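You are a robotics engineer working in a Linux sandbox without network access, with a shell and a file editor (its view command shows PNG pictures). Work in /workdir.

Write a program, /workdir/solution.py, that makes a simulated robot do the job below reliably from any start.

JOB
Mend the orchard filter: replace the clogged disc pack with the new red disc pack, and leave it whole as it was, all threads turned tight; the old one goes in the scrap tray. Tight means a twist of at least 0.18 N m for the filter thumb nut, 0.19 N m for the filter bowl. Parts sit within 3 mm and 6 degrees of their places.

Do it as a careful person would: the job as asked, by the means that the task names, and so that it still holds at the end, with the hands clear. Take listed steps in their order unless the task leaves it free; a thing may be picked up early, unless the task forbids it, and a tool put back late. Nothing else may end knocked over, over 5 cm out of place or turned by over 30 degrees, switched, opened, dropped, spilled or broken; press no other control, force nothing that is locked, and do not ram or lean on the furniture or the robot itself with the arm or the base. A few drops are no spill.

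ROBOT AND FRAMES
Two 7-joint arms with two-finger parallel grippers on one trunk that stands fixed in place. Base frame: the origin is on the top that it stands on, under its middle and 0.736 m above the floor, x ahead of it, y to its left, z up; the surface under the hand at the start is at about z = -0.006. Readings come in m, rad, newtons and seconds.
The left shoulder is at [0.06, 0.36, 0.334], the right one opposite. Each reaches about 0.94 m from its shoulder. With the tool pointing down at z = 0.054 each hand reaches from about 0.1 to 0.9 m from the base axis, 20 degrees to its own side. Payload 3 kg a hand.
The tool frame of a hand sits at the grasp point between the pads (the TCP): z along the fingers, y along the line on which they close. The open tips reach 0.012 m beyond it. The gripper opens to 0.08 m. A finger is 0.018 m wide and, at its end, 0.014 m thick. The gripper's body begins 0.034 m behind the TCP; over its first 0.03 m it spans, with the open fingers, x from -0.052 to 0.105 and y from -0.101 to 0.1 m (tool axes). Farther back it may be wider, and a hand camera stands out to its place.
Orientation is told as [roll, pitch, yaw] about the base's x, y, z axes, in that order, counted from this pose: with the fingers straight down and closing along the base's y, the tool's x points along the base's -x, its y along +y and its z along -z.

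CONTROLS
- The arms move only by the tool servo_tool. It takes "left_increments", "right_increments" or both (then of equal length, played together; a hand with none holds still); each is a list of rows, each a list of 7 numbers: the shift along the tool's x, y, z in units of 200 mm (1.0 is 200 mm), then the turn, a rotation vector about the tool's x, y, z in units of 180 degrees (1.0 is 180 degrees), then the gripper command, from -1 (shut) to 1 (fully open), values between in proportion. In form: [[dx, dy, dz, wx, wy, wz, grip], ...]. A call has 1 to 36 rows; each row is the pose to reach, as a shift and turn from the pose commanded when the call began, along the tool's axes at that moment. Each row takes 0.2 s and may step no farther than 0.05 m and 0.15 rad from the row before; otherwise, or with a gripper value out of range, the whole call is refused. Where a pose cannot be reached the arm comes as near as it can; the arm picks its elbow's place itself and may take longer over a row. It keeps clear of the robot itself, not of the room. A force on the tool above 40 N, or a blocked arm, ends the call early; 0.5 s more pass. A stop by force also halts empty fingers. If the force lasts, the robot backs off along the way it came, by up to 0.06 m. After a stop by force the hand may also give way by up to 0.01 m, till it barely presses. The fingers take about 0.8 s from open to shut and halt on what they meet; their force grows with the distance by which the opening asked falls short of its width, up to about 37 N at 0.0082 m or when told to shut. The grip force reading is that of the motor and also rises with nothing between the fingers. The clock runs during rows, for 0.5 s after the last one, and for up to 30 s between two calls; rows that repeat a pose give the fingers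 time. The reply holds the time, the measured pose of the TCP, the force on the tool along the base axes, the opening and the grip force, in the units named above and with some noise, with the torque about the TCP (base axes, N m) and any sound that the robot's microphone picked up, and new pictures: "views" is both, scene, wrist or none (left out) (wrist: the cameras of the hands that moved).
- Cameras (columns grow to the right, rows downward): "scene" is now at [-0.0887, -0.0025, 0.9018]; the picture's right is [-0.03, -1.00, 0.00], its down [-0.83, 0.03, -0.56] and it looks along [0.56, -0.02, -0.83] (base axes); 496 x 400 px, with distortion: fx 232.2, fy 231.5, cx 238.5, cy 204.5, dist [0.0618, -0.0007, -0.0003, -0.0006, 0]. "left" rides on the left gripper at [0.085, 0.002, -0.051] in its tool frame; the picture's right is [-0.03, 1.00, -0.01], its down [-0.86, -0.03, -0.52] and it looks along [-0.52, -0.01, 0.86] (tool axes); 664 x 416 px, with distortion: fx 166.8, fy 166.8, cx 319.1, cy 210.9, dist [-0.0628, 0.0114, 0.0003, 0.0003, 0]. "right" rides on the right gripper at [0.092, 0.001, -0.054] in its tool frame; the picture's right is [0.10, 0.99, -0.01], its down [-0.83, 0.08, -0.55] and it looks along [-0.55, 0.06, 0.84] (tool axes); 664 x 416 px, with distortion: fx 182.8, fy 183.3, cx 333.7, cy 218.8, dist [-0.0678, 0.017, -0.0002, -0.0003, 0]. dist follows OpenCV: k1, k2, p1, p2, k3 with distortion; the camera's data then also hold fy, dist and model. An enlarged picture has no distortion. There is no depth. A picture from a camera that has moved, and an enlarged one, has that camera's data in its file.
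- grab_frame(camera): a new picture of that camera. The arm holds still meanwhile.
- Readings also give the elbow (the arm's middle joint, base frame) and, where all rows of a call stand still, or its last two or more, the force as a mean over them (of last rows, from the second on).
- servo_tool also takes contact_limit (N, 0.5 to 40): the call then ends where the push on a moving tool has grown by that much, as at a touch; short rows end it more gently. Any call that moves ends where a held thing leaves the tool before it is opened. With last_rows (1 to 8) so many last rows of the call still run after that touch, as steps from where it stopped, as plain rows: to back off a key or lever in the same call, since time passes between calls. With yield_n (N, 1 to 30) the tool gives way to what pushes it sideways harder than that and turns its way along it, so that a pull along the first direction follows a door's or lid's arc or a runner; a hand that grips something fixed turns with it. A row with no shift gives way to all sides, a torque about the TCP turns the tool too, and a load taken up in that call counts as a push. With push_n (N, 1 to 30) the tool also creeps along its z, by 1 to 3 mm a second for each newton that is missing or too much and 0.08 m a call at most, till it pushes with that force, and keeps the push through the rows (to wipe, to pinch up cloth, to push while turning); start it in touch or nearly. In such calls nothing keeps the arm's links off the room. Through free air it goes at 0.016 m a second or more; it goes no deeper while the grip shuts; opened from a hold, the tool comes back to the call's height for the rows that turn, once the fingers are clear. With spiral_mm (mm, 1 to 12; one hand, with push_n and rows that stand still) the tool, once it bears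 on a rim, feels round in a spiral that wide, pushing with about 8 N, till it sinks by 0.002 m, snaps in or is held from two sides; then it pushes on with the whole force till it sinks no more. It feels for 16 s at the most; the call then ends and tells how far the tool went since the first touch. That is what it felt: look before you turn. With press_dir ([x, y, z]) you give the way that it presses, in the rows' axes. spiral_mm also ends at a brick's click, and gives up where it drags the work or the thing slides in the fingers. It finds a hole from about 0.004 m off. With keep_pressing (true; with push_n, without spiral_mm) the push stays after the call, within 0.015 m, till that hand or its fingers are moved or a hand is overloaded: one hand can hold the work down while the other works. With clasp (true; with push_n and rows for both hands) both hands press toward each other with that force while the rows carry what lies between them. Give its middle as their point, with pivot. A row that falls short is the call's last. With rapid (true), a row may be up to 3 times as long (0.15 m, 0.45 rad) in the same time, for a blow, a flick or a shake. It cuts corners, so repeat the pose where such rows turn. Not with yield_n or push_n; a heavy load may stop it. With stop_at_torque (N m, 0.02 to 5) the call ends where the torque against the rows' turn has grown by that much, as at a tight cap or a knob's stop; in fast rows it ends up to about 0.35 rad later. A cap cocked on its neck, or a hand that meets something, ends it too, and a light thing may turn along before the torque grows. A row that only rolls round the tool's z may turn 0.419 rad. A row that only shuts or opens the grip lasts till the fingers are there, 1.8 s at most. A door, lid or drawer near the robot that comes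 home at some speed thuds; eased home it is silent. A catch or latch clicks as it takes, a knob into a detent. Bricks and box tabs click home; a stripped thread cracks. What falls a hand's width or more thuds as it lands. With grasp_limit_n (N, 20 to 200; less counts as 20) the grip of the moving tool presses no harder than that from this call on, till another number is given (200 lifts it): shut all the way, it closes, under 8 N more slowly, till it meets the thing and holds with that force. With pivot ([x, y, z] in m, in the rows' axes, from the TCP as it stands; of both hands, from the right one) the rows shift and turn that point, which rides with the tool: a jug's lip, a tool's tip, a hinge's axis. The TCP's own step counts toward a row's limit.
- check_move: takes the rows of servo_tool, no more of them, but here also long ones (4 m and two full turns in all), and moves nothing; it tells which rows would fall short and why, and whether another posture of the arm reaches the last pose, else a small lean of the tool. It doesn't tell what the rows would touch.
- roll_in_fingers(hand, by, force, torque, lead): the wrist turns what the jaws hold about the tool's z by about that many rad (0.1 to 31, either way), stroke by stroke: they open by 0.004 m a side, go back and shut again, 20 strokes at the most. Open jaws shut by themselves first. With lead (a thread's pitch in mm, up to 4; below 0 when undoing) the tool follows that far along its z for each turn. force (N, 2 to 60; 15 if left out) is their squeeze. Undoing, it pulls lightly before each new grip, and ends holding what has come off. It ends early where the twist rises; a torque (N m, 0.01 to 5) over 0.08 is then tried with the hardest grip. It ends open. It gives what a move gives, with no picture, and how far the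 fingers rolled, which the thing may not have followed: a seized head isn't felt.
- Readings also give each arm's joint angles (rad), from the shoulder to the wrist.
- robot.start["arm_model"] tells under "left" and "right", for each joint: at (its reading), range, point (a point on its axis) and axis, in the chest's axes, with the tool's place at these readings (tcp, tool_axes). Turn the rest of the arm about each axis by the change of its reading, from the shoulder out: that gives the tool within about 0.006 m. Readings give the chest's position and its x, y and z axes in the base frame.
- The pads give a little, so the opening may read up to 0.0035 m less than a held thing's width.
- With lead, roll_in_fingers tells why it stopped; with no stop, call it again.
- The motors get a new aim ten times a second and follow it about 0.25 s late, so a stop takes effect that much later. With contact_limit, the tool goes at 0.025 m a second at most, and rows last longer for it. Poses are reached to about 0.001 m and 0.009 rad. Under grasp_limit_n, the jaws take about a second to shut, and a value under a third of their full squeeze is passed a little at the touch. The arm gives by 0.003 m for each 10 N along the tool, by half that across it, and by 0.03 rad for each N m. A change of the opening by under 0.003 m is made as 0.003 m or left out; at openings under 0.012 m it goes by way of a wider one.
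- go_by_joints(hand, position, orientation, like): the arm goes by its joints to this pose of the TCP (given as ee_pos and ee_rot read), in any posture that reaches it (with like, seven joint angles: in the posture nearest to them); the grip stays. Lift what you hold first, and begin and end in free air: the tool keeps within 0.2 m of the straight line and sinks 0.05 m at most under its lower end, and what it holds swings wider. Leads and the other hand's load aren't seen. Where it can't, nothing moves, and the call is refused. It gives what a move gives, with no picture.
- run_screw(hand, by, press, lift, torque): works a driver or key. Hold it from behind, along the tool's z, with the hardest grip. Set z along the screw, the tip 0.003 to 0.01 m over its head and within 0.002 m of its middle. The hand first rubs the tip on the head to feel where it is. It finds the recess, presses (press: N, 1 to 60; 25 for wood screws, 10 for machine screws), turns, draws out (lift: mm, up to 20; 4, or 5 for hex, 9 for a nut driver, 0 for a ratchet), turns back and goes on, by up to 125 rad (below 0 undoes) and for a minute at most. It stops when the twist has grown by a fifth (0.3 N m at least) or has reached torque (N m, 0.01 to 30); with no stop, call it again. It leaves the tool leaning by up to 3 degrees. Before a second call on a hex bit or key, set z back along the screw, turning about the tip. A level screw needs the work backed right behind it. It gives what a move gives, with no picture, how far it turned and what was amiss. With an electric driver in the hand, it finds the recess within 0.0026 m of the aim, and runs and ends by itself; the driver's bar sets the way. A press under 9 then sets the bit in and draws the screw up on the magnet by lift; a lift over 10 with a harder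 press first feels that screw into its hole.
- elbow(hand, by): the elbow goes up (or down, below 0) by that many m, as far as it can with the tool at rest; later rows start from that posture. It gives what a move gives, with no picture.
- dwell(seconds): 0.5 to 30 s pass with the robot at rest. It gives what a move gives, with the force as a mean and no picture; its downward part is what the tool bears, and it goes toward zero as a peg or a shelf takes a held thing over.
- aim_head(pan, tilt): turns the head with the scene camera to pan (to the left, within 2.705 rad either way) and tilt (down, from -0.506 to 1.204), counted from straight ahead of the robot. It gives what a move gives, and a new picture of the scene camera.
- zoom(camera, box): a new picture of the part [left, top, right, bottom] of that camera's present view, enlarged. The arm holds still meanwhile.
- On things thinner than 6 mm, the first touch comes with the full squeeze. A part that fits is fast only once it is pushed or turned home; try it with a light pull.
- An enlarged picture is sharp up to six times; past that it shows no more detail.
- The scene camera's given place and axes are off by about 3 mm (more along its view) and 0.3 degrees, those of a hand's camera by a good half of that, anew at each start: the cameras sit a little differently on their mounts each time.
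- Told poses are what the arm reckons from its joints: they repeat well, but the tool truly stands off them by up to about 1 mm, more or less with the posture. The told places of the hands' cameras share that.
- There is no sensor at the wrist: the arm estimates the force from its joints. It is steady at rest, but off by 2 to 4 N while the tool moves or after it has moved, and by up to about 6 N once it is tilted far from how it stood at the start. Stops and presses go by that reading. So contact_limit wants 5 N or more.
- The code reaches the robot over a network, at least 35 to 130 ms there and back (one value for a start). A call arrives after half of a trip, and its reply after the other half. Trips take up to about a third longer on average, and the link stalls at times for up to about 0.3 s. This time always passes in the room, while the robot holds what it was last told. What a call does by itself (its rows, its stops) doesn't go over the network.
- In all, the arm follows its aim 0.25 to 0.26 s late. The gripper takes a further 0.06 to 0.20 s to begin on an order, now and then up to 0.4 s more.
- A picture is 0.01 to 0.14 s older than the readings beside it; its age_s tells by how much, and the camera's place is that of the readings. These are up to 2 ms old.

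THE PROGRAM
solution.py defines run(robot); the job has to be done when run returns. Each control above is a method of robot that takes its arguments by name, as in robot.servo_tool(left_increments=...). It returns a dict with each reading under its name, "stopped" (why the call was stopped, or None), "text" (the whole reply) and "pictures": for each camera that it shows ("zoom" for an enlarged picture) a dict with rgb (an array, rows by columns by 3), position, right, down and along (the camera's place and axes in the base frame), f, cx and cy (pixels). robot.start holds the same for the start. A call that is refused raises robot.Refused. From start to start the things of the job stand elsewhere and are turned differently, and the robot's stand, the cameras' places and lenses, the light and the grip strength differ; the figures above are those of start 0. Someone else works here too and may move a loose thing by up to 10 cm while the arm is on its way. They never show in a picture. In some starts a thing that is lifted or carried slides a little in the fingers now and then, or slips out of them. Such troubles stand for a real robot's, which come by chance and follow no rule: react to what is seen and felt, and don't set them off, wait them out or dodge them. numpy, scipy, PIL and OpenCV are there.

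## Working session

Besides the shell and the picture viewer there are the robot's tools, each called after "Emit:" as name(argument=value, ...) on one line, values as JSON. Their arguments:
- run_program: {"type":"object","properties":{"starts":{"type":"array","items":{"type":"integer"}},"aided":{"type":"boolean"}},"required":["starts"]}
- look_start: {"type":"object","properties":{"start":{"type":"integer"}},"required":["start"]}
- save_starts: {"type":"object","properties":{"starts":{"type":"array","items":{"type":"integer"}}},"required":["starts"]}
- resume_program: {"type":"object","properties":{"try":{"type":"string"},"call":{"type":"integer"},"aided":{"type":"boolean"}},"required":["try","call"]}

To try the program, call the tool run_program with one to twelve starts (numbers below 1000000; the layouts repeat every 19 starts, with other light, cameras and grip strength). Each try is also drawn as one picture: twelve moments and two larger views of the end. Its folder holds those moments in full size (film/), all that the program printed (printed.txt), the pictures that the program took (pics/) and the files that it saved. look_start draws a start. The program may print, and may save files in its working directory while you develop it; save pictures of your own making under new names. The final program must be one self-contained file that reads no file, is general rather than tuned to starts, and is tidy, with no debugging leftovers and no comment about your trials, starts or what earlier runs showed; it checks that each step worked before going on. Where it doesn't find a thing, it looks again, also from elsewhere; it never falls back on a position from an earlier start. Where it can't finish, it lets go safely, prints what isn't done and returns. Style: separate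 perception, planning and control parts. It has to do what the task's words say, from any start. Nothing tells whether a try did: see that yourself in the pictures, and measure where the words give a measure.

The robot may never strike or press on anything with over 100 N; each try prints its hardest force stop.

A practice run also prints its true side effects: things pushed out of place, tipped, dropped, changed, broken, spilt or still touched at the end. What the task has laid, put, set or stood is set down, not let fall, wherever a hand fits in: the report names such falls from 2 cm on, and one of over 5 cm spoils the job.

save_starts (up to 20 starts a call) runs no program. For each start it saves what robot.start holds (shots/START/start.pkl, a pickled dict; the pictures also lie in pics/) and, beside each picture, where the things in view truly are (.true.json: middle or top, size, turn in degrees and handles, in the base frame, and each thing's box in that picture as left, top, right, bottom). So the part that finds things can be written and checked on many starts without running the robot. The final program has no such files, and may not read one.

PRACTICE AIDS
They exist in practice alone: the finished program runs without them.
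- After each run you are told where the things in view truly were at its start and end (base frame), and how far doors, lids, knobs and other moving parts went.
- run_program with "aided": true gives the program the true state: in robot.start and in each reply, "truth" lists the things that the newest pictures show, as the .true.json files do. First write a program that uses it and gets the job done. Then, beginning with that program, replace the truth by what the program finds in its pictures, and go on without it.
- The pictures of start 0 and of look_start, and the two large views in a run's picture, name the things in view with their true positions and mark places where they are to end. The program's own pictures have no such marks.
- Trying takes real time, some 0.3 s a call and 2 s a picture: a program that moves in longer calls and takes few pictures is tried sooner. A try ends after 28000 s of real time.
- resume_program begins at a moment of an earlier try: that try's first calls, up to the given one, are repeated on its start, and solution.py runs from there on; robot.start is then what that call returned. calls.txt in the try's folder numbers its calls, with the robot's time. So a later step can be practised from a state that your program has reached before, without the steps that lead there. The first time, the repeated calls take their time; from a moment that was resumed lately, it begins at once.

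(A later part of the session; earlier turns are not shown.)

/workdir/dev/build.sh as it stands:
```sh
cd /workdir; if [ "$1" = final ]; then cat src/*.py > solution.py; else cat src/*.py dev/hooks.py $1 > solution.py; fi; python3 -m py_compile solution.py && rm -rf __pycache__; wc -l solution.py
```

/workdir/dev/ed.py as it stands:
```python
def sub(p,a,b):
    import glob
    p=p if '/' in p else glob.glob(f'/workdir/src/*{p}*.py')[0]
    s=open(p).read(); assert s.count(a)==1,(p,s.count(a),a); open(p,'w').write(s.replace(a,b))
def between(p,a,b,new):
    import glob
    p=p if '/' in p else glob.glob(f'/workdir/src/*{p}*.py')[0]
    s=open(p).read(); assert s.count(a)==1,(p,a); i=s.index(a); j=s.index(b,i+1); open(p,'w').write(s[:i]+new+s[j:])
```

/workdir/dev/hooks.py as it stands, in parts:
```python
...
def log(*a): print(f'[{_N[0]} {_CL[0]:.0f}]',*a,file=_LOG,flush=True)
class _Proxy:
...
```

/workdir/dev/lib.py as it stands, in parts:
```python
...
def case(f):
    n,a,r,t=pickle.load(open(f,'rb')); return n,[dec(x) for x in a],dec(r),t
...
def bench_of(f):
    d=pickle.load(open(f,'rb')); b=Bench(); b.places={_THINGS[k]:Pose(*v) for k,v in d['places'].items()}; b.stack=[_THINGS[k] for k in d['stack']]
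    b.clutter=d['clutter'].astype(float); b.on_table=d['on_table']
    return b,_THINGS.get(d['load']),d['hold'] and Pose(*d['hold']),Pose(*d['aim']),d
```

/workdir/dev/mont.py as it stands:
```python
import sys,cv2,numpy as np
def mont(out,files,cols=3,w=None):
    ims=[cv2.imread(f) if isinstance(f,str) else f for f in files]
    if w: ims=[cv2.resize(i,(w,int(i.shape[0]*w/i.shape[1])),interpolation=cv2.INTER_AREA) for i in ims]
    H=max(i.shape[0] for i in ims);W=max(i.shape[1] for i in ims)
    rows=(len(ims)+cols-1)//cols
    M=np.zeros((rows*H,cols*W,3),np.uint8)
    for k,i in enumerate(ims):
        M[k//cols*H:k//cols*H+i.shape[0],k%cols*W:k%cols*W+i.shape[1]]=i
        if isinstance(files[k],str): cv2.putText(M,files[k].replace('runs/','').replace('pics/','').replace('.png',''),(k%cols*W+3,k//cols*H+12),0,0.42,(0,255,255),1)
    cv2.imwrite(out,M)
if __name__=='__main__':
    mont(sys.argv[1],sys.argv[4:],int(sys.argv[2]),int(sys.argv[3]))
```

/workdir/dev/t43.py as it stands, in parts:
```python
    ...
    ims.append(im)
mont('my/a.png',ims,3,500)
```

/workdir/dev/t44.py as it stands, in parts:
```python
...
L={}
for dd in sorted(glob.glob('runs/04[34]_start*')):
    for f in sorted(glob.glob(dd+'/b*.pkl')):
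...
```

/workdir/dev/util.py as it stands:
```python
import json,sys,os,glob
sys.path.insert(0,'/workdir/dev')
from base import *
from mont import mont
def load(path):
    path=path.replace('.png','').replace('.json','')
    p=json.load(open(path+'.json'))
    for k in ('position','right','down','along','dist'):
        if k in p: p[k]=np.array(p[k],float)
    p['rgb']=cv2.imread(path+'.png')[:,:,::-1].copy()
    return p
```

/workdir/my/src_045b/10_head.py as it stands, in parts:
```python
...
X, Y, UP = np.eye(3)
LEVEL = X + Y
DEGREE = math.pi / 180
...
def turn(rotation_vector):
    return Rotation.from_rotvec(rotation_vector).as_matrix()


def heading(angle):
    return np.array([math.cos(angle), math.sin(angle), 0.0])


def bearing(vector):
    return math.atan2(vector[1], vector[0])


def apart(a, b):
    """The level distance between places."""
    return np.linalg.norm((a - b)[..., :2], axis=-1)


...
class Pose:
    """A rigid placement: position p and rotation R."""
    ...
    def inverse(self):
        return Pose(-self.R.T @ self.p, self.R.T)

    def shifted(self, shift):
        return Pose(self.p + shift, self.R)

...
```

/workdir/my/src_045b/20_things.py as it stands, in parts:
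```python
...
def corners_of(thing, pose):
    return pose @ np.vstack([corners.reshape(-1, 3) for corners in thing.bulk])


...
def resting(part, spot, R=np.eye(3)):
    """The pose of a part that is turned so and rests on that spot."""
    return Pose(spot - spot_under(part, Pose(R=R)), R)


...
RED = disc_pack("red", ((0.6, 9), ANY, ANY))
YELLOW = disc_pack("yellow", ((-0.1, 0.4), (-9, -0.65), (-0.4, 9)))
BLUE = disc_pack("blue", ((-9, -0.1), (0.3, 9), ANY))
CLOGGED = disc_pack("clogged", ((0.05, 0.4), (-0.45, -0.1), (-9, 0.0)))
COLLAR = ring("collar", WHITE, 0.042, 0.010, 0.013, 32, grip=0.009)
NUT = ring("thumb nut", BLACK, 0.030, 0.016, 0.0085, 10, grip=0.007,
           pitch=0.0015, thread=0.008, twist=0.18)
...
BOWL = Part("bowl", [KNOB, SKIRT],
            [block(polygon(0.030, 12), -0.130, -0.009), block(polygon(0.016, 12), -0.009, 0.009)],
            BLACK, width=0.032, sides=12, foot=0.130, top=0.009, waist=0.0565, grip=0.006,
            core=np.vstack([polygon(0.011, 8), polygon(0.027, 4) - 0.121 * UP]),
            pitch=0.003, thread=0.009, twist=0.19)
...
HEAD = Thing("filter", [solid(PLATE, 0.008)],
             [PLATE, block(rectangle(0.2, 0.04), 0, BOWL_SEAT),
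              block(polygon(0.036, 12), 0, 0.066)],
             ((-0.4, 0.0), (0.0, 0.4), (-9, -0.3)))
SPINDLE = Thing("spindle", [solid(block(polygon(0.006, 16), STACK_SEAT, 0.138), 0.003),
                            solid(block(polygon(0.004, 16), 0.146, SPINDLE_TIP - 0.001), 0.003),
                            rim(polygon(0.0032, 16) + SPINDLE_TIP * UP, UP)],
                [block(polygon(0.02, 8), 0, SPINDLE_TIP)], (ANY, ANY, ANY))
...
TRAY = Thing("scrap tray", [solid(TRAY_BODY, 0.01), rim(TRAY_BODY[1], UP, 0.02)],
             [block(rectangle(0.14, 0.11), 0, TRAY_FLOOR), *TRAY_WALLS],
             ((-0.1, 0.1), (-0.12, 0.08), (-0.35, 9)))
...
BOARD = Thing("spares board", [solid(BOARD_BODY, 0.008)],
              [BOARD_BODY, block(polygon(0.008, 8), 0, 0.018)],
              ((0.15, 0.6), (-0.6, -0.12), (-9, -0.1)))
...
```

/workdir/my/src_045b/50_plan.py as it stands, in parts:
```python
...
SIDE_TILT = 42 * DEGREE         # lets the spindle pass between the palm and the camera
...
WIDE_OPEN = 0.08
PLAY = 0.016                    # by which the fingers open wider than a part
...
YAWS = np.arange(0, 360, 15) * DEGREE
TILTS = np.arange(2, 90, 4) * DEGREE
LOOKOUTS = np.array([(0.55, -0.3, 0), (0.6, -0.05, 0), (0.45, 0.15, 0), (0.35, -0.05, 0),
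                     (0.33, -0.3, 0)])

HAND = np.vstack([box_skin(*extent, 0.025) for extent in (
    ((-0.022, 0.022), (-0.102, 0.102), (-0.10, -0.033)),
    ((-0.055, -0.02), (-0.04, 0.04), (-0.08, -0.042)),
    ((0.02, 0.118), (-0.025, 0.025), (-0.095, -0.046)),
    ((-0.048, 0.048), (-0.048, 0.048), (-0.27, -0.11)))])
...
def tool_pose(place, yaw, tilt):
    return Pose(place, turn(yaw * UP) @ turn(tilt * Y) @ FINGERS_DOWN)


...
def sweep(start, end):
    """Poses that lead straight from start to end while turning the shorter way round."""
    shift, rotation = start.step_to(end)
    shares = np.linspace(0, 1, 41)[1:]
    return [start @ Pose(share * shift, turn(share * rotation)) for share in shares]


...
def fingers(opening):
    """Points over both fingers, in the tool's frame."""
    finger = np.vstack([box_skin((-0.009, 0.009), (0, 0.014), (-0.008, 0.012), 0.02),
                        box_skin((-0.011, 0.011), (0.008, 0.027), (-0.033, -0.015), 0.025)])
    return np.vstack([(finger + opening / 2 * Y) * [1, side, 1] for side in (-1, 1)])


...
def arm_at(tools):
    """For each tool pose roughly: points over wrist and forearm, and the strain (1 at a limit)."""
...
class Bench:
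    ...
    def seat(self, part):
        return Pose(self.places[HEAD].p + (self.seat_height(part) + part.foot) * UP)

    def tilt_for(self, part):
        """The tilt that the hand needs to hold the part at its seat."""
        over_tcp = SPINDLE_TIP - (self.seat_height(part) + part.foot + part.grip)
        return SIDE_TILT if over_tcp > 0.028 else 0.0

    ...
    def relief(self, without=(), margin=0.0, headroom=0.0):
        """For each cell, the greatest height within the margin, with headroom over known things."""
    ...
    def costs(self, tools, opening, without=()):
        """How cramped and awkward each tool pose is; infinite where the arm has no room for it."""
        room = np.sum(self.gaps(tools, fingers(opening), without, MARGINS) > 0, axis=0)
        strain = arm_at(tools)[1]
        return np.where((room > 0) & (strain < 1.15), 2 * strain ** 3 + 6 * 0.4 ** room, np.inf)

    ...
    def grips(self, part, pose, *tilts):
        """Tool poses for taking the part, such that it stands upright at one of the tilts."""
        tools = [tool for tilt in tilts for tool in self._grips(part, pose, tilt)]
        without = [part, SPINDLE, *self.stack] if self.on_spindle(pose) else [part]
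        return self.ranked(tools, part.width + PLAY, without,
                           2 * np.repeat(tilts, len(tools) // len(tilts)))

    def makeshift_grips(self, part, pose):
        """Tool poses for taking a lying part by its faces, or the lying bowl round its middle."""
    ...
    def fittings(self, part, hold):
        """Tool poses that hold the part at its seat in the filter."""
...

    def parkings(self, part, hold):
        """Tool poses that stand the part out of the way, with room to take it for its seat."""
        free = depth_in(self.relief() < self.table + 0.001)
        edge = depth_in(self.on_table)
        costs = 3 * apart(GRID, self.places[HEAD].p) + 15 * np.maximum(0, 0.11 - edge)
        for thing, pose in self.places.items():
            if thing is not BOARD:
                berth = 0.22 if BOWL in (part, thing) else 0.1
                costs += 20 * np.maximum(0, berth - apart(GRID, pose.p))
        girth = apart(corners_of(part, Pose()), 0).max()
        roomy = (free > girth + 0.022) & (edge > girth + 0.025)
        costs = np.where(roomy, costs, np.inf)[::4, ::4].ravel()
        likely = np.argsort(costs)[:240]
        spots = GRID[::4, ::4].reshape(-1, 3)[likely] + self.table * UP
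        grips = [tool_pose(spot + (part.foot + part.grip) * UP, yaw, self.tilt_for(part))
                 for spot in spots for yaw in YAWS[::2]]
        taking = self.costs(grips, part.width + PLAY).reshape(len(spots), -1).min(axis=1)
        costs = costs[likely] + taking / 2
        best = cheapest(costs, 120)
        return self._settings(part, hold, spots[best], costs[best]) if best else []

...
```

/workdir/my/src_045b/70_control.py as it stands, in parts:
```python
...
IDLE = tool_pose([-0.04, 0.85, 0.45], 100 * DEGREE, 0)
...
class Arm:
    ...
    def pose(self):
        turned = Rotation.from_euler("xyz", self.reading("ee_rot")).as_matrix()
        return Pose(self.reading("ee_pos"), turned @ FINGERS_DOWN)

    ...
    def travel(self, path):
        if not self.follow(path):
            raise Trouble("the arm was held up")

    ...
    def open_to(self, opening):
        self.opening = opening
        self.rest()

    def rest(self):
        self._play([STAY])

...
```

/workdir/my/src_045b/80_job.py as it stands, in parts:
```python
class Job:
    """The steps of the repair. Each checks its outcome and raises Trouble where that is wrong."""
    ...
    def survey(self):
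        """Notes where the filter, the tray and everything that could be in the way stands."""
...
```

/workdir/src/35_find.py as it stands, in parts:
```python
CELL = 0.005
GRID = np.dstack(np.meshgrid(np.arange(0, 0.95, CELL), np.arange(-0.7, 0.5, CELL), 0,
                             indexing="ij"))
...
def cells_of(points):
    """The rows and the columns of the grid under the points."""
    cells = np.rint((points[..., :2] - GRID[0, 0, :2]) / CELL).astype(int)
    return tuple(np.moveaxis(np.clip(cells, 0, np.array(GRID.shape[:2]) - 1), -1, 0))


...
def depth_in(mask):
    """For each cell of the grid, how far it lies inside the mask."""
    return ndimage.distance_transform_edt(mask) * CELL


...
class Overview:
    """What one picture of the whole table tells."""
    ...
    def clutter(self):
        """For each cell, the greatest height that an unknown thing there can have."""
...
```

```bash
cd /workdir && cat > dev/t45.py <<'E'
exec(open('/workdir/dev/lib.py').read())
b,_,_,aim,d=bench_of('runs/051_start2005/b048.pkl'); pose=b.places[BOWL]; part=BOWL
rel=b.relief([part],0.005)
for off in (-0.045,-0.1,-0.121):
 for side in (1,-1):
  out=[]
  for tilt in (-24,-16,-8,0,8,16,24,32,44,60):
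    t=tool_pose(pose@(off*UP), bearing(side * pose.axis), tilt*DEGREE)@Pose(-0.004*UP)
    H=t@np.vstack([HAND,fingers(0.07)]); A,s=arm_at([t]); A=A[0]
    out.append('%d:%.0f/%.0f'%(tilt,1000*(H[:,2]-rel[cells_of(H)]).min(),1000*(A[:,2]-rel[cells_of(A)]).min()))
  print(off,side,*out)
np.set_printoptions(linewidth=250)
print('y', (GRID[0,150:180:2,1]*100).round().astype(int))
for i in range(20,66,3): print('%.3f'%GRID[i,0,0],(100*b.clutter[i,150:180:2]).round().astype(int))
for f in sorted(glob.glob('runs/051_start2005/f*overview.pkl')):
    t=case(f)[3]
    if 'orchard filter leaflet' in t: print(t['orchard filter leaflet']); break
E
python3 dev/t45.py
```

```text
-0.045 1 -24:18/-34 -16:19/-29 -8:20/-42 0:-210/-18 8:-218/-48 16:-227/-52 24:-237/-104 32:-246/-112 44:-261/-122 60:-281/-166
-0.045 -1 -24:-249/-104 -16:-234/-52 -8:-223/-48 0:-206/-18 8:-197/-42 16:-182/-29 24:-172/-34 32:-151/-53 44:-42/-53 60:-89/-36
-0.1 1 -24:-86/-5 -16:-71/-27 -8:-77/-26 0:12/-45 8:20/-60 16:-49/-53 24:-129/-31 32:-165/-68 44:-207/-131 60:-240/-158
-0.1 -1 -24:-258/-31 -16:-240/-53 -8:-222/-60 0:-205/-45 8:-189/-26 16:-71/-27 24:-86/-5 32:-81/16 44:-89/57 60:-101/77
-0.121 1 -24:-76/1 -16:-71/-7 -8:-74/-41 0:-53/-77 8:-60/-50 16:-59/-75 24:-67/-60 32:-126/-39 44:-190/-132 60:-228/-167
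-0.121 -1 -24:-235/-60 -16:-216/-75 -8:-173/-50 0:-53/-77 8:-74/-41 16:-71/-7 24:-76/1 32:-70/32 44:-79/93 60:-91/89
y [ 5  6  7  8  9 10 11 12 13 14 15 16 17 18 19]
0.100 [28 28 28 28 23 16 10  3  0  0  0  0  0  0  0]
0.115 [28 28 28 28 22 17 10  4  0  0  0  0  0  0  0]
0.130 [28 28 28 28 23 17 10  4  0  0  0  0  0  0  0]
0.145 [28 28 28 28 28 28 28  4  0  0  0  0  0  0  0]
0.160 [28 28 28 28 28 28 26 24  0  0  0  0  0  0  0]
0.175 [28 28 28 28 27 25 23 21  0  0  0  0  0  0  0]
0.190 [24 24 24 25 24 22 21 19  0  0  0  0  0  0  0]
0.205 [21 21 21 21 21 20 18 17  0  0  0  0  0  0  0]
0.220 [18 18 18 18 18 17 16 14  0  0  0  0  0  0  0]
0.235 [14 14 14 14 14 14 13 11  9  8  6  4  2  0  0]
0.250 [10 10 10 10 10 10 10  9  7  5  3  1  0  0  0]
0.265 [7 7 7 7 7 7 7 6 5 2 1 0 0 0 0]
0.280 [3 3 3 3 3 3 3 3 1 0 0 0 0 0 0]
0.295 [0 0 0 0 0 0 0 0 0 0 0 0 0 0 0]
0.310 [0 0 0 0 0 0 0 0 0 0 0 0 0 0 0]
0.325 [0 0 0 0 0 0 0 0 0 0 0 0 0 0 0]
{'name': 'orchard filter leaflet', 'centre': [0.192, -0.085, 0.129], 'size': [0.42, 0.193, 0.265], 'yaw': 90.0, 'tilt': 0, 'foot_top_z': [-0.004, 0.261]}
```

View /workdir/runs/045_start2005/film/04_117s.png

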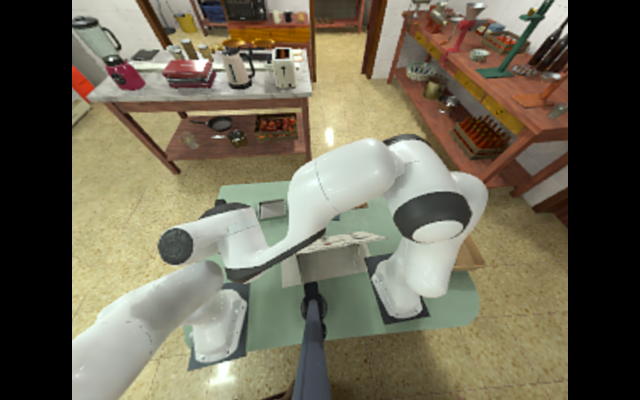

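```bash
cd /workdir && cat > dev/t46.py <<'E'
exec(open('/workdir/dev/lib.py').read())
import multiprocessing as mp
L={}
for dd in sorted(glob.glob('runs/04[34]_start*')):
    L[int(dd.split('start')[1])%19]=sorted(glob.glob(dd+'/b*.pkl'))[0]
def one(l):
    b,part,hold,aim,d=bench_of(L[l]); assert part is BOWL
    G=GRID[::5,::5]; on=b.on_table[::5,::5]; spots=G[on]+(b.table+0.03)*UP
    ok=np.zeros((len(spots),12),bool)
    for tilt in (0,20,45):
        ok|=np.isfinite(b.costs([tool_pose(s,y,tilt*DEGREE) for s in spots for y in YAWS[::2]],0.07)).reshape(len(spots),-1)
    M=np.zeros(on.shape); M[on]=(ok[:,:6]|ok[:,6:]).mean(axis=1)
    blocked=(b.relief()>b.table+0.02)[::5,::5]
    w=(~blocked).astype(float); S=ndimage.gaussian_filter(M*w,2.8)/np.maximum(ndimage.gaussian_filter(w,2.8),1e-3)
    p=(b.parkings(part,hold)[0]@hold).p
    im=cv2.applyColorMap((np.clip((S-0.4)/0.6,0,1)*255).astype(np.uint8),cv2.COLORMAP_VIRIDIS); im=cv2.resize(im,None,fx=5,fy=5,interpolation=0)
    im[~b.on_table]//=3; im[b.relief()>b.table+0.001]=90
    i,j=cells_of(p); cv2.circle(im,(int(j),int(i)),6,(0,0,255),1)
    im=np.ascontiguousarray(im[::-1,::-1]); cv2.putText(im,'%d %.2f'%(l,S[i//5,j//5]),(3,14),0,0.5,(255,255,255),1)
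    return im
with mp.Pool(2) as P: ims=P.map(one,sorted(L))
mont('my/a.png',ims,5,320)
E
OMP_NUM_THREADS=1 python3 dev/t46.py
```

```text
(no output)
```

View /workdir/my/a.png

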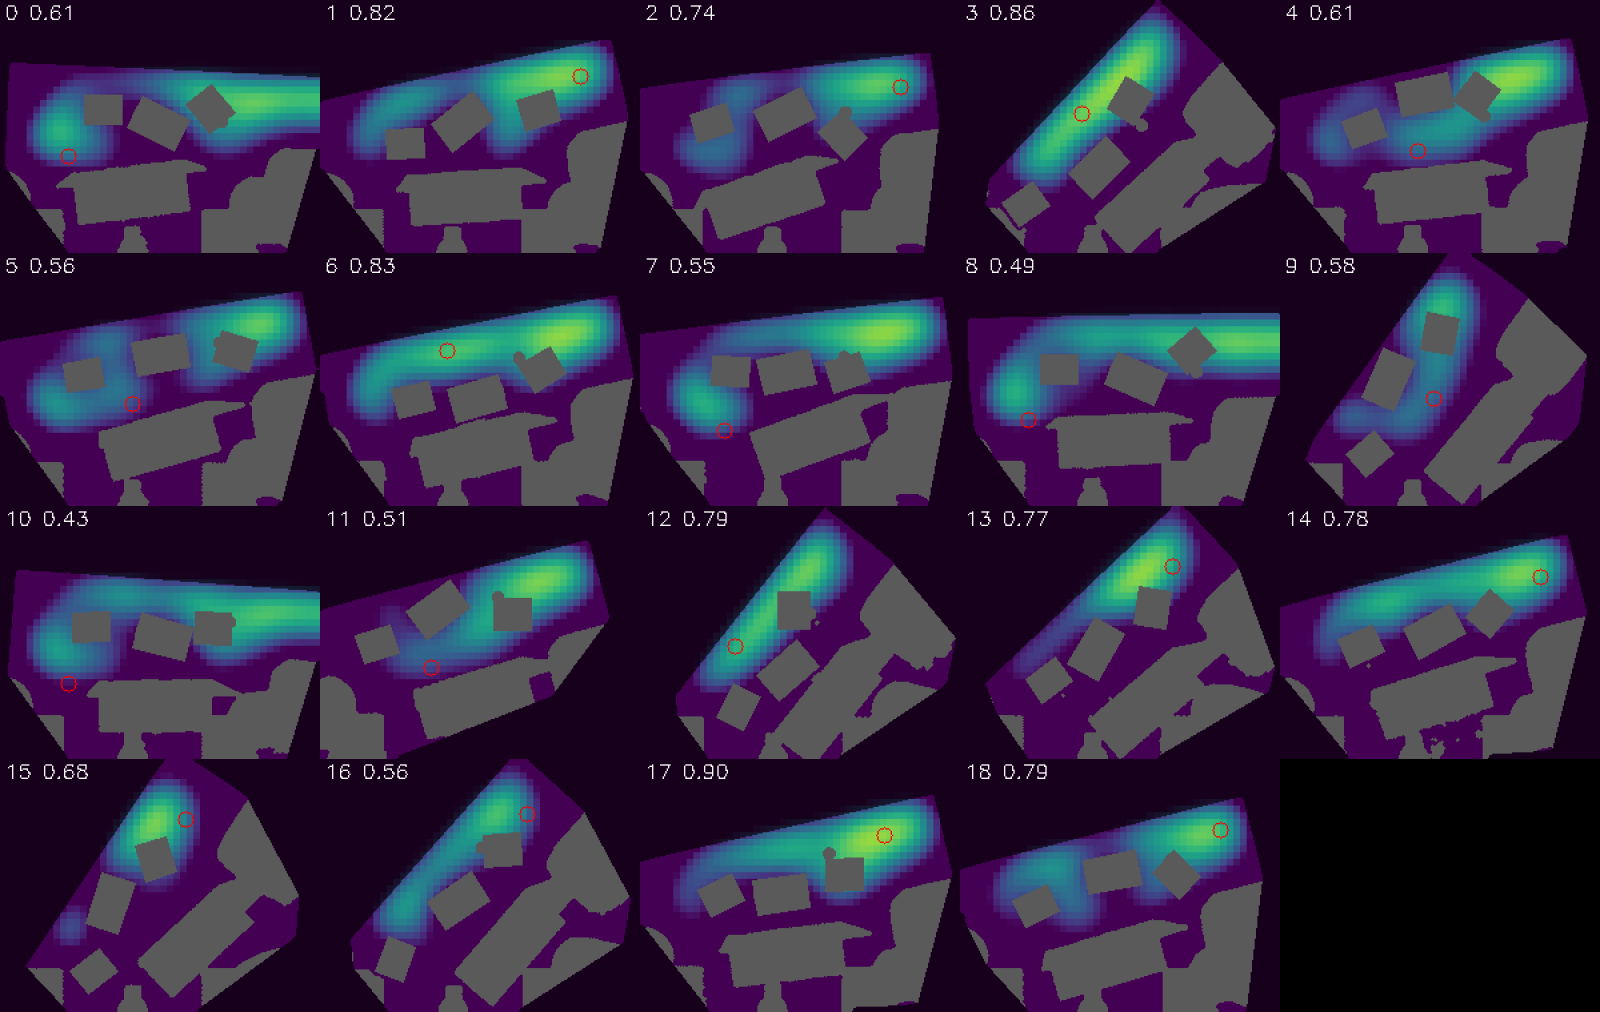

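```bash
cd /workdir && python3 - <<'E'
exec(open('/workdir/dev/ed.py').read())
sub('plan','''    def parkings(self, part, hold):
''','''    def access(self):
        """For each cell, from how many sides the hand gets down to the table round it (0 to 1)."""
        spots = GRID[4::8, 4::8] + (self.table + 0.04) * UP
        tools = [tool_pose(spot, yaw, 0) for spot in spots.reshape(-1, 3) for yaw in YAWS[::3]]
        sides = np.isfinite(self.costs(tools, WIDE_OPEN)).reshape(*spots.shape[:2], -1)
        share = cv2.resize(sides.mean(axis=2), self.on_table.shape[::-1]) * self.on_table
        return ndimage.gaussian_filter(share, 0.06 / CELL)

    def parkings(self, part, hold):
''')
sub('plan','''        for thing, pose in self.places.items():
            if thing is not BOARD:
''','''        costs -= WEIGHT[part is BOWL] * self.access()
        for thing, pose in self.places.items():
            if thing is not BOARD:
''')
E
cat > dev/t47.py <<'E'
exec(open('/workdir/dev/lib.py').read())
import multiprocessing as mp
L={}
for dd in sorted(glob.glob('runs/04[34]_start*')):
    L[int(dd.split('start')[1])%19]=sorted(glob.glob(dd+'/b*.pkl'))[0]
def risk(b,part,p,rng,n):
    free=depth_in(b.relief()<b.table+0.02); bad=0;k=0
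    while k<n:
        s=min(1,rng.uniform(0,2)); spot=(s*p+(1-s)*b.places[HEAD].p+rng.normal(0,0.05,3))*LEVEL+b.table*UP
        pose=resting(part,spot,turn(math.pi/2*heading(rng.uniform(0,7))) if rng.random()<(0.8 if part is BOWL else 0.3) else np.eye(3))
        pose=pose.shifted((pose.p-pose@((part.top-part.foot)/2*UP))*LEVEL)
        if free[cells_of(corners_of(part,pose))].min()<=0: continue
        k+=1
        bad+=not(b.on_table[cells_of(spot)] and (b.grips(part,pose,0.0,SIDE_TILT) or b.grips(part,pose,*TILTS) or b.makeshift_grips(part,pose)))
    return bad/n
def one(a):
    global WEIGHT
    l,WEIGHT=a; rng=np.random.default_rng(l)
    b,part,hold,aim,d=bench_of(L[l]); b.stack=[CLOGGED,YELLOW,BLUE,COLLAR,NUT,BOWL]; R=[];C=[];D=[]
    holds={}
    for part in (BOWL,NUT,COLLAR,BLUE,YELLOW):
        g=b.grips(part,b.seat(part),b.tilt_for(part)); holds[part]=g[0].inverse()@b.seat(part); b.stack.pop()
        t=b.parkings(part,holds[part])
        if not t: return None
        pose=t[0]@holds[part]; R.append(risk(b,part,pose.p,rng,100 if part is BOWL else 40)); b.places[part]=pose; D.append(apart(pose.p,b.places[HEAD].p))
    r=b.relief()-b.table
    im=cv2.applyColorMap(np.clip(np.sqrt(np.maximum(r,0)/0.28)*255,0,255).astype(np.uint8),cv2.COLORMAP_JET); im[~b.on_table]//=2
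    b.stack=[]
    for part in (RED,YELLOW,BLUE,COLLAR,NUT,BOWL):
        g=b.grips(part,b.places[part],b.tilt_for(part))
        if not g: C+=[9,9]
        else:
            c=b.costs(g[:1],part.width+PLAY,[part])[0]; h=g[0].inverse()@b.places.pop(part); f=b.fittings(part,h)
            C+=[c,b.costs(f[:1],part.width+PLAY,[SPINDLE,*b.stack])[0] if f else 9]
        b.stack.append(part)
    return R,C,D,np.ascontiguousarray(im[::-1,::-1])
for W in eval(sys.argv[1]):
    with mp.Pool(2) as P: X_=P.map(one,[(l,W) for l in sorted(L)])
    R,C,D=(np.array([x[k] for x in X_]) for k in range(3))
    print(W,'risk',R.mean(axis=0).round(3),'cost mean %.2f'%C.mean(),'worst',np.sort(C.max(axis=1))[-4:].round(1),'dist',D.mean(axis=0).round(2),flush=True)
    mont('my/a_%g_%g.png'%W,[x[3] for x in X_],5,320)
E
time OMP_NUM_THREADS=1 python3 dev/t47.py "[(0,0),(0,2),(2,2),(4,4)]"
```

```text
(0, 0) risk [0.284 0.186 0.153 0.168 0.187] cost mean 1.46 worst [9. 9. 9. 9.] dist [0.34 0.21 0.23 0.21 0.3 ]
(0, 2) risk [0.186 0.192 0.166 0.187 0.159] cost mean 1.47 worst [9. 9. 9. 9.] dist [0.33 0.2  0.24 0.21 0.31]
(2, 2) risk [0.186 0.195 0.178 0.186 0.161] cost mean 1.46 worst [9. 9. 9. 9.] dist [0.33 0.21 0.24 0.22 0.3 ]
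(4, 4) risk [0.161 0.209 0.176 0.143 0.145] cost mean 1.47 worst [9. 9. 9. 9.] dist [0.32 0.21 0.25 0.25 0.31]
real	5m33.707s
user	10m12.459s
sys	0m18.421s
```

```bash
cd /workdir && sed -e 's/R.append(risk([^;]*;/R.append(0);/' -e 's/^    mont(/    print([(l,int(k),round(float(C[l,k]),1)) for l in range(19) for k in np.where(C[l]>3.3)[0]])\n    mont(/' dev/t47.py > dev/t48.py && time OMP_NUM_THREADS=1 python3 dev/t48.py "[(0,0),(0,3),(3,3)]"
```

```text
(0, 0) risk [0. 0. 0. 0. 0.] cost mean 1.46 worst [9. 9. 9. 9.] dist [0.34 0.21 0.23 0.21 0.3 ]
[(0, 0, 9.0), (0, 1, 9.0), (1, 0, 9.0), (1, 1, 9.0), (4, 0, 9.0), (4, 1, 9.0), (5, 0, 9.0), (5, 1, 9.0), (7, 0, 9.0), (7, 1, 9.0), (9, 0, 9.0), (9, 1, 9.0), (10, 0, 9.0), (10, 1, 9.0), (11, 0, 3.6), (12, 0, 9.0), (12, 1, 9.0), (13, 0, 9.0), (13, 1, 9.0), (14, 0, 9.0), (14, 1, 9.0), (15, 0, 9.0), (15, 1, 9.0), (16, 0, 9.0), (16, 1, 9.0), (18, 0, 9.0), (18, 1, 9.0)]
(0, 3) risk [0. 0. 0. 0. 0.] cost mean 1.47 worst [9. 9. 9. 9.] dist [0.32 0.21 0.23 0.22 0.31]
[(0, 0, 9.0), (0, 1, 9.0), (1, 0, 9.0), (1, 1, 9.0), (4, 0, 9.0), (4, 1, 9.0), (5, 0, 9.0), (5, 1, 9.0), (7, 0, 9.0), (7, 1, 9.0), (9, 0, 9.0), (9, 1, 9.0), (10, 0, 9.0), (10, 1, 9.0), (11, 0, 3.6), (12, 0, 9.0), (12, 1, 9.0), (13, 0, 9.0), (13, 1, 9.0), (14, 0, 9.0), (14, 1, 9.0), (15, 0, 9.0), (15, 1, 9.0), (16, 0, 9.0), (16, 1, 9.0), (18, 0, 9.0), (18, 1, 9.0)]
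(3, 3) risk [0. 0. 0. 0. 0.] cost mean 1.47 worst [9. 9. 9. 9.] dist [0.32 0.21 0.25 0.24 0.31]
[(0, 0, 9.0), (0, 1, 9.0), (1, 0, 9.0), (1, 1, 9.0), (4, 0, 9.0), (4, 1, 9.0), (5, 0, 9.0), (5, 1, 9.0), (7, 0, 9.0), (7, 1, 9.0), (9, 0, 9.0), (9, 1, 9.0), (10, 0, 9.0), (10, 1, 9.0), (11, 0, 3.6), (12, 0, 9.0), (12, 1, 9.0), (13, 0, 9.0), (13, 1, 9.0), (14, 0, 9.0), (14, 1, 9.0), (15, 0, 9.0), (15, 1, 9.0), (16, 0, 9.0), (16, 1, 9.0), (18, 0, 9.0), (18, 1, 9.0)]
real	1m14.759s
user	2m12.835s
sys	0m7.184s
```

View /workdir/my/a_3_3.png

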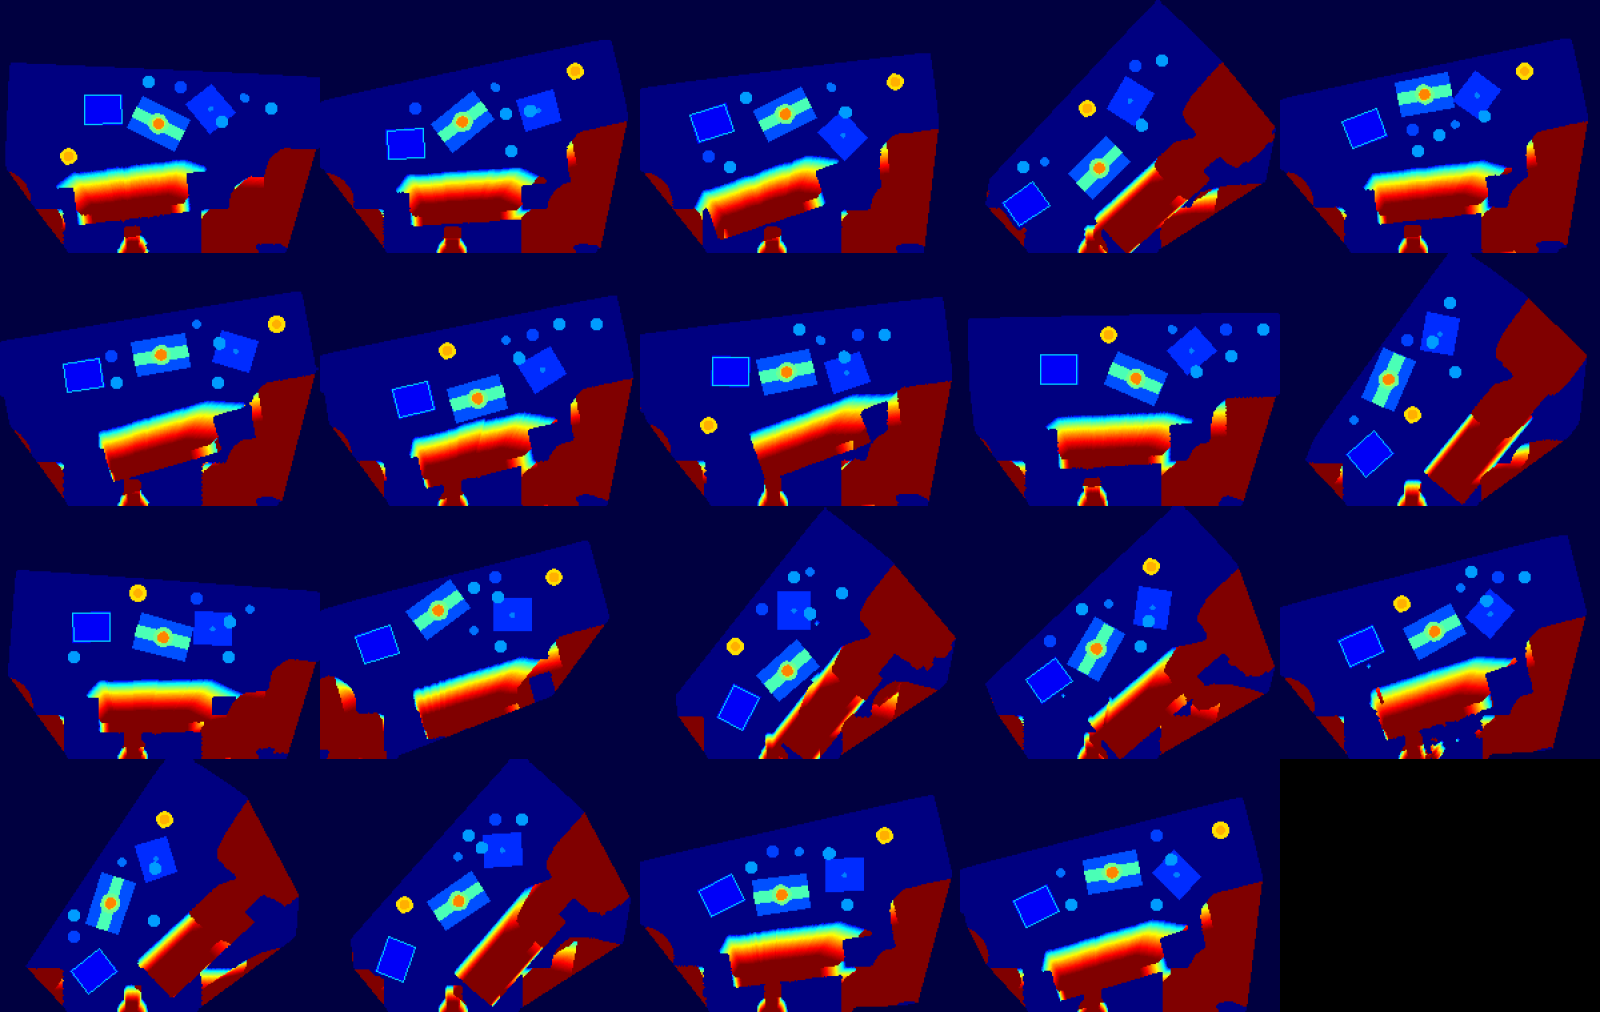

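```bash
cd /workdir && python3 - <<'E'
exec(open('/workdir/dev/ed.py').read())
sub('plan','''        costs = 3 * apart(GRID, self.places[HEAD].p) + 15 * np.maximum(0, 0.11 - edge)
        costs -= WEIGHT[part is BOWL] * self.access()
''','''        costs = 3 * apart(GRID, self.places[HEAD].p) + 15 * np.maximum(0, 0.11 - edge)
        costs += 3 * (1 - self.access())
''')
sub('plan','''LOOKOUTS = np.array([(0.55, -0.3, 0), (0.6, -0.05, 0), (0.45, 0.15, 0), (0.35, -0.05, 0),
                     (0.33, -0.3, 0)])''','''LOOKOUTS = np.array([(0.55, -0.3, 0), (0.6, -0.05, 0), (0.45, 0.15, 0), (0.25, 0.15, 0),
                     (0.35, -0.05, 0), (0.33, -0.3, 0)])''')
E
cat > dev/x_blind.py <<'E'

_ff=Overview.find_flat
def _ff2(s,thing,last=None):
    head=s.picture.size[0]==496
    r=None if head and thing is TRAY else _ff(s,thing,last)
    if not head: log('   flat',thing.name,r and 1000*r.p)
    return r
Overview.find_flat=_ff2
def run(robot):
    j=Job(_Proxy(robot))
    try:
        j.idle_arm.rest(); j.idle_arm.travel(sweep(j.idle_arm.aim, IDLE)); j.arm.open_to(WIDE_OPEN); j.survey(); print('tray',1000*j.bench.places[TRAY].p)
    except Exception: print(traceback.format_exc()[-80:])
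E
sh dev/build.sh dev/x_blind.py
```

```text
1850 solution.py
```

Emit:
run_program(starts=[2008,3,12,15,10], aided=true)

```text
start 2008: the program ran to its end; ended at 35 s after 31 calls; force stops 0; side effects: none; picture: runs/052_start2008/film.png
truly, at the start (base frame, m): filter head middle [0.411, -0.013, 0.076], turned 150.0 degrees; red disc pack middle [0.516, -0.211, 0.017], turned 134.0 degrees; yellow disc pack middle [0.411, -0.013, 0.099], turned 150.0 degrees; blue disc pack middle [0.411, -0.013, 0.121], turned 150.0 degrees; filter collar middle [0.411, -0.013, 0.137], turned 150.0 degrees; filter thumb nut middle [0.411, -0.013, 0.151], turned -159.0 degrees; filter bowl middle [0.411, -0.013, 0.125], turned 38.0 degrees; clogged disc pack middle [0.411, -0.013, 0.077], turned 150.0 degrees; filter scrap top [0.292, 0.162, 0.002], turned 125.0 degrees; filter spares board middle [0.566, -0.225, 0.007], turned 171.0 degrees
truly, at the end (base frame, m): filter head middle [0.411, -0.013, 0.076], turned 150.0 degrees; red disc pack middle [0.516, -0.211, 0.017], turned 134.0 degrees; yellow disc pack middle [0.411, -0.013, 0.099], turned 150.0 degrees; blue disc pack middle [0.411, -0.013, 0.121], turned 150.0 degrees; filter collar middle [0.411, -0.013, 0.137], turned 150.0 degrees; filter thumb nut middle [0.411, -0.013, 0.151], turned -159.0 degrees; filter bowl middle [0.411, -0.013, 0.125], turned 38.0 degrees; clogged disc pack middle [0.411, -0.013, 0.077], turned 150.0 degrees; filter scrap top [0.292, 0.162, 0.002], turned 125.0 degrees; scrap tray middle [0.292, 0.162, 0.013], turned 125.0 degrees; orchard filter leaflet middle [0.205, -0.202, 0.13], turned 130.0 degrees
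tray [293.9 162.5  -0. ]

start 3: the program ran to its end; ended at 34 s after 31 calls; force stops 0; side effects: none; picture: runs/052_start3/film.png
truly, at the start (base frame, m): filter head middle [0.317, -0.025, 0.07], turned 134.0 degrees; red disc pack middle [0.471, -0.182, 0.003], turned 134.0 degrees; yellow disc pack middle [0.317, -0.025, 0.093], turned 134.0 degrees; blue disc pack middle [0.317, -0.025, 0.115], turned 134.0 degrees; filter collar middle [0.317, -0.025, 0.131], turned 134.0 degrees; filter thumb nut middle [0.317, -0.025, 0.145], turned -74.0 degrees; filter bowl middle [0.317, -0.025, 0.117], turned 134.0 degrees; clogged disc pack middle [0.317, -0.025, 0.071], turned 134.0 degrees; filter scrap top [0.177, 0.25, -0.004], turned 125.0 degrees; filter spares board middle [0.556, -0.139, 0.001], turned 148.0 degrees
truly, at the end (base frame, m): filter head middle [0.317, -0.025, 0.07], turned 134.0 degrees; red disc pack middle [0.471, -0.182, 0.003], turned 134.0 degrees; yellow disc pack middle [0.317, -0.025, 0.093], turned 134.0 degrees; blue disc pack middle [0.317, -0.025, 0.115], turned 134.0 degrees; filter collar middle [0.317, -0.025, 0.131], turned 134.0 degrees; filter thumb nut middle [0.317, -0.025, 0.145], turned -74.0 degrees; filter bowl middle [0.317, -0.025, 0.117], turned 134.0 degrees; clogged disc pack middle [0.317, -0.025, 0.071], turned 134.0 degrees; filter scrap top [0.177, 0.25, -0.004], turned 125.0 degrees; scrap tray middle [0.177, 0.25, 0.007], turned 125.0 degrees; orchard filter leaflet middle [0.197, -0.221, 0.124], turned 132.0 degrees
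tray [173.8 249.2  -0. ]

start 12: the program ran to its end; ended at 36 s after 31 calls; force stops 0; side effects: none; picture: runs/052_start12/film.png
truly, at the start (base frame, m): filter head middle [0.328, -0.057, 0.076], turned 131.0 degrees; red disc pack middle [0.542, -0.136, 0.017], turned 141.0 degrees; yellow disc pack middle [0.328, -0.057, 0.099], turned 131.0 degrees; blue disc pack middle [0.328, -0.057, 0.121], turned 131.0 degrees; filter collar middle [0.328, -0.057, 0.137], turned 131.0 degrees; filter thumb nut middle [0.328, -0.057, 0.151], turned -79.0 degrees; filter bowl middle [0.328, -0.057, 0.126], turned 57.0 degrees; clogged disc pack middle [0.328, -0.057, 0.077], turned 131.0 degrees; filter scrap top [0.194, 0.13, 0.002], turned 152.0 degrees; filter spares board middle [0.56, -0.077, 0.007], turned 180.0 degrees; orchard filter leaflet middle [0.2, -0.205, 0.131], turned 142.0 degrees; orange t-shirt middle [0.558, -0.506, 0.036], its own corners (two of the hem, then the upper outer ends) [[0.598, -0.452, 0.006], [0.566, -0.499, 0.006], [0.462, -0.473, 0.005], [0.652, -0.51, 0.005]], the middle of its top edge [0.485, -0.58, 0.006], 21% lying open
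truly, at the end (base frame, m): filter head middle [0.328, -0.057, 0.076], turned 131.0 degrees; red disc pack middle [0.542, -0.136, 0.017], turned 141.0 degrees; yellow disc pack middle [0.328, -0.057, 0.099], turned 131.0 degrees; blue disc pack middle [0.328, -0.057, 0.121], turned 131.0 degrees; filter collar middle [0.328, -0.057, 0.137], turned 131.0 degrees; filter thumb nut middle [0.328, -0.057, 0.151], turned -79.0 degrees; filter bowl middle [0.328, -0.057, 0.126], turned 57.0 degrees; clogged disc pack middle [0.328, -0.057, 0.077], turned 131.0 degrees; filter scrap top [0.194, 0.13, 0.002], turned 152.0 degrees; scrap tray middle [0.194, 0.13, 0.013], turned 152.0 degrees; orchard filter leaflet middle [0.2, -0.205, 0.131], turned 142.0 degrees
tray [194.1 129.3  -0. ]

start 15: the program ran to its end; ended at 35 s after 31 calls; force stops 0; side effects: none; picture: runs/052_start15/film.png
truly, at the start (base frame, m): filter head middle [0.406, 0.083, 0.075], turned 162.0 degrees; red disc pack middle [0.534, -0.085, 0.015], turned 133.0 degrees; yellow disc pack middle [0.406, 0.083, 0.097], turned 162.0 degrees; blue disc pack middle [0.406, 0.083, 0.119], turned 162.0 degrees; filter collar middle [0.406, 0.083, 0.135], turned 162.0 degrees; filter thumb nut middle [0.406, 0.083, 0.15], turned 82.0 degrees; filter bowl middle [0.406, 0.083, 0.122], turned 162.0 degrees; clogged disc pack middle [0.406, 0.083, 0.075], turned 162.0 degrees; filter scrap top [0.149, 0.143, 0.0], turned 128.0 degrees; filter spares board middle [0.569, -0.088, 0.005], turned -162.0 degrees; orchard filter leaflet middle [0.26, -0.235, 0.129], turned 133.0 degrees
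truly, at the end (base frame, m): filter head middle [0.406, 0.083, 0.075], turned 162.0 degrees; red disc pack middle [0.534, -0.085, 0.015], turned 133.0 degrees; yellow disc pack middle [0.406, 0.083, 0.097], turned 162.0 degrees; blue disc pack middle [0.406, 0.083, 0.119], turned 162.0 degrees; filter collar middle [0.406, 0.083, 0.135], turned 162.0 degrees; filter thumb nut middle [0.406, 0.083, 0.15], turned 82.0 degrees; filter bowl middle [0.406, 0.083, 0.122], turned 162.0 degrees; clogged disc pack middle [0.406, 0.083, 0.075], turned 162.0 degrees; filter scrap top [0.149, 0.143, 0.0], turned 128.0 degrees; scrap tray middle [0.149, 0.143, 0.011], turned 128.0 degrees; orchard filter leaflet middle [0.26, -0.235, 0.129], turned 133.0 degrees
tray [152.9 141.4  -0. ]

start 10: the program ran to its end; ended at 29 s after 19 calls; force stops 0; side effects: none; picture: runs/052_start10/film.png
truly, at the start (base frame, m): filter head middle [0.455, -0.114, 0.074], turned 75.0 degrees; red disc pack middle [0.505, -0.363, 0.015], turned 86.0 degrees; yellow disc pack middle [0.455, -0.114, 0.097], turned 75.0 degrees; blue disc pack middle [0.455, -0.114, 0.119], turned 75.0 degrees; filter collar middle [0.455, -0.114, 0.135], turned 75.0 degrees; filter thumb nut middle [0.455, -0.114, 0.148], turned 75.0 degrees; filter bowl middle [0.455, -0.114, 0.123], turned -119.0 degrees; clogged disc pack middle [0.455, -0.114, 0.075], turned 75.0 degrees; filter scrap top [0.492, 0.155, 0.0], turned 91.0 degrees; scrap tray middle [0.492, 0.155, 0.011], turned 91.0 degrees; filter spares board middle [0.486, -0.302, 0.005], turned 88.0 degrees
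truly, at the end (base frame, m): filter head middle [0.455, -0.114, 0.074], turned 75.0 degrees; red disc pack middle [0.505, -0.363, 0.015], turned 86.0 degrees; yellow disc pack middle [0.455, -0.114, 0.097], turned 75.0 degrees; blue disc pack middle [0.455, -0.114, 0.119], turned 75.0 degrees; filter collar middle [0.455, -0.114, 0.135], turned 75.0 degrees; filter thumb nut middle [0.455, -0.114, 0.148], turned 75.0 degrees; filter bowl middle [0.455, -0.114, 0.123], turned -119.0 degrees; clogged disc pack middle [0.455, -0.114, 0.075], turned 75.0 degrees; filter scrap top [0.492, 0.155, 0.0], turned 91.0 degrees; scrap tray middle [0.492, 0.155, 0.011], turned 91.0 degrees; orchard filter leaflet middle [0.192, -0.085, 0.129], turned 90.0 degrees
tray [491.2 155.2  -0. ]
```

```bash
cd /workdir && sh dev/build.sh && awk 'length>100' src/*.py
```

```text
1837 solution.py
```

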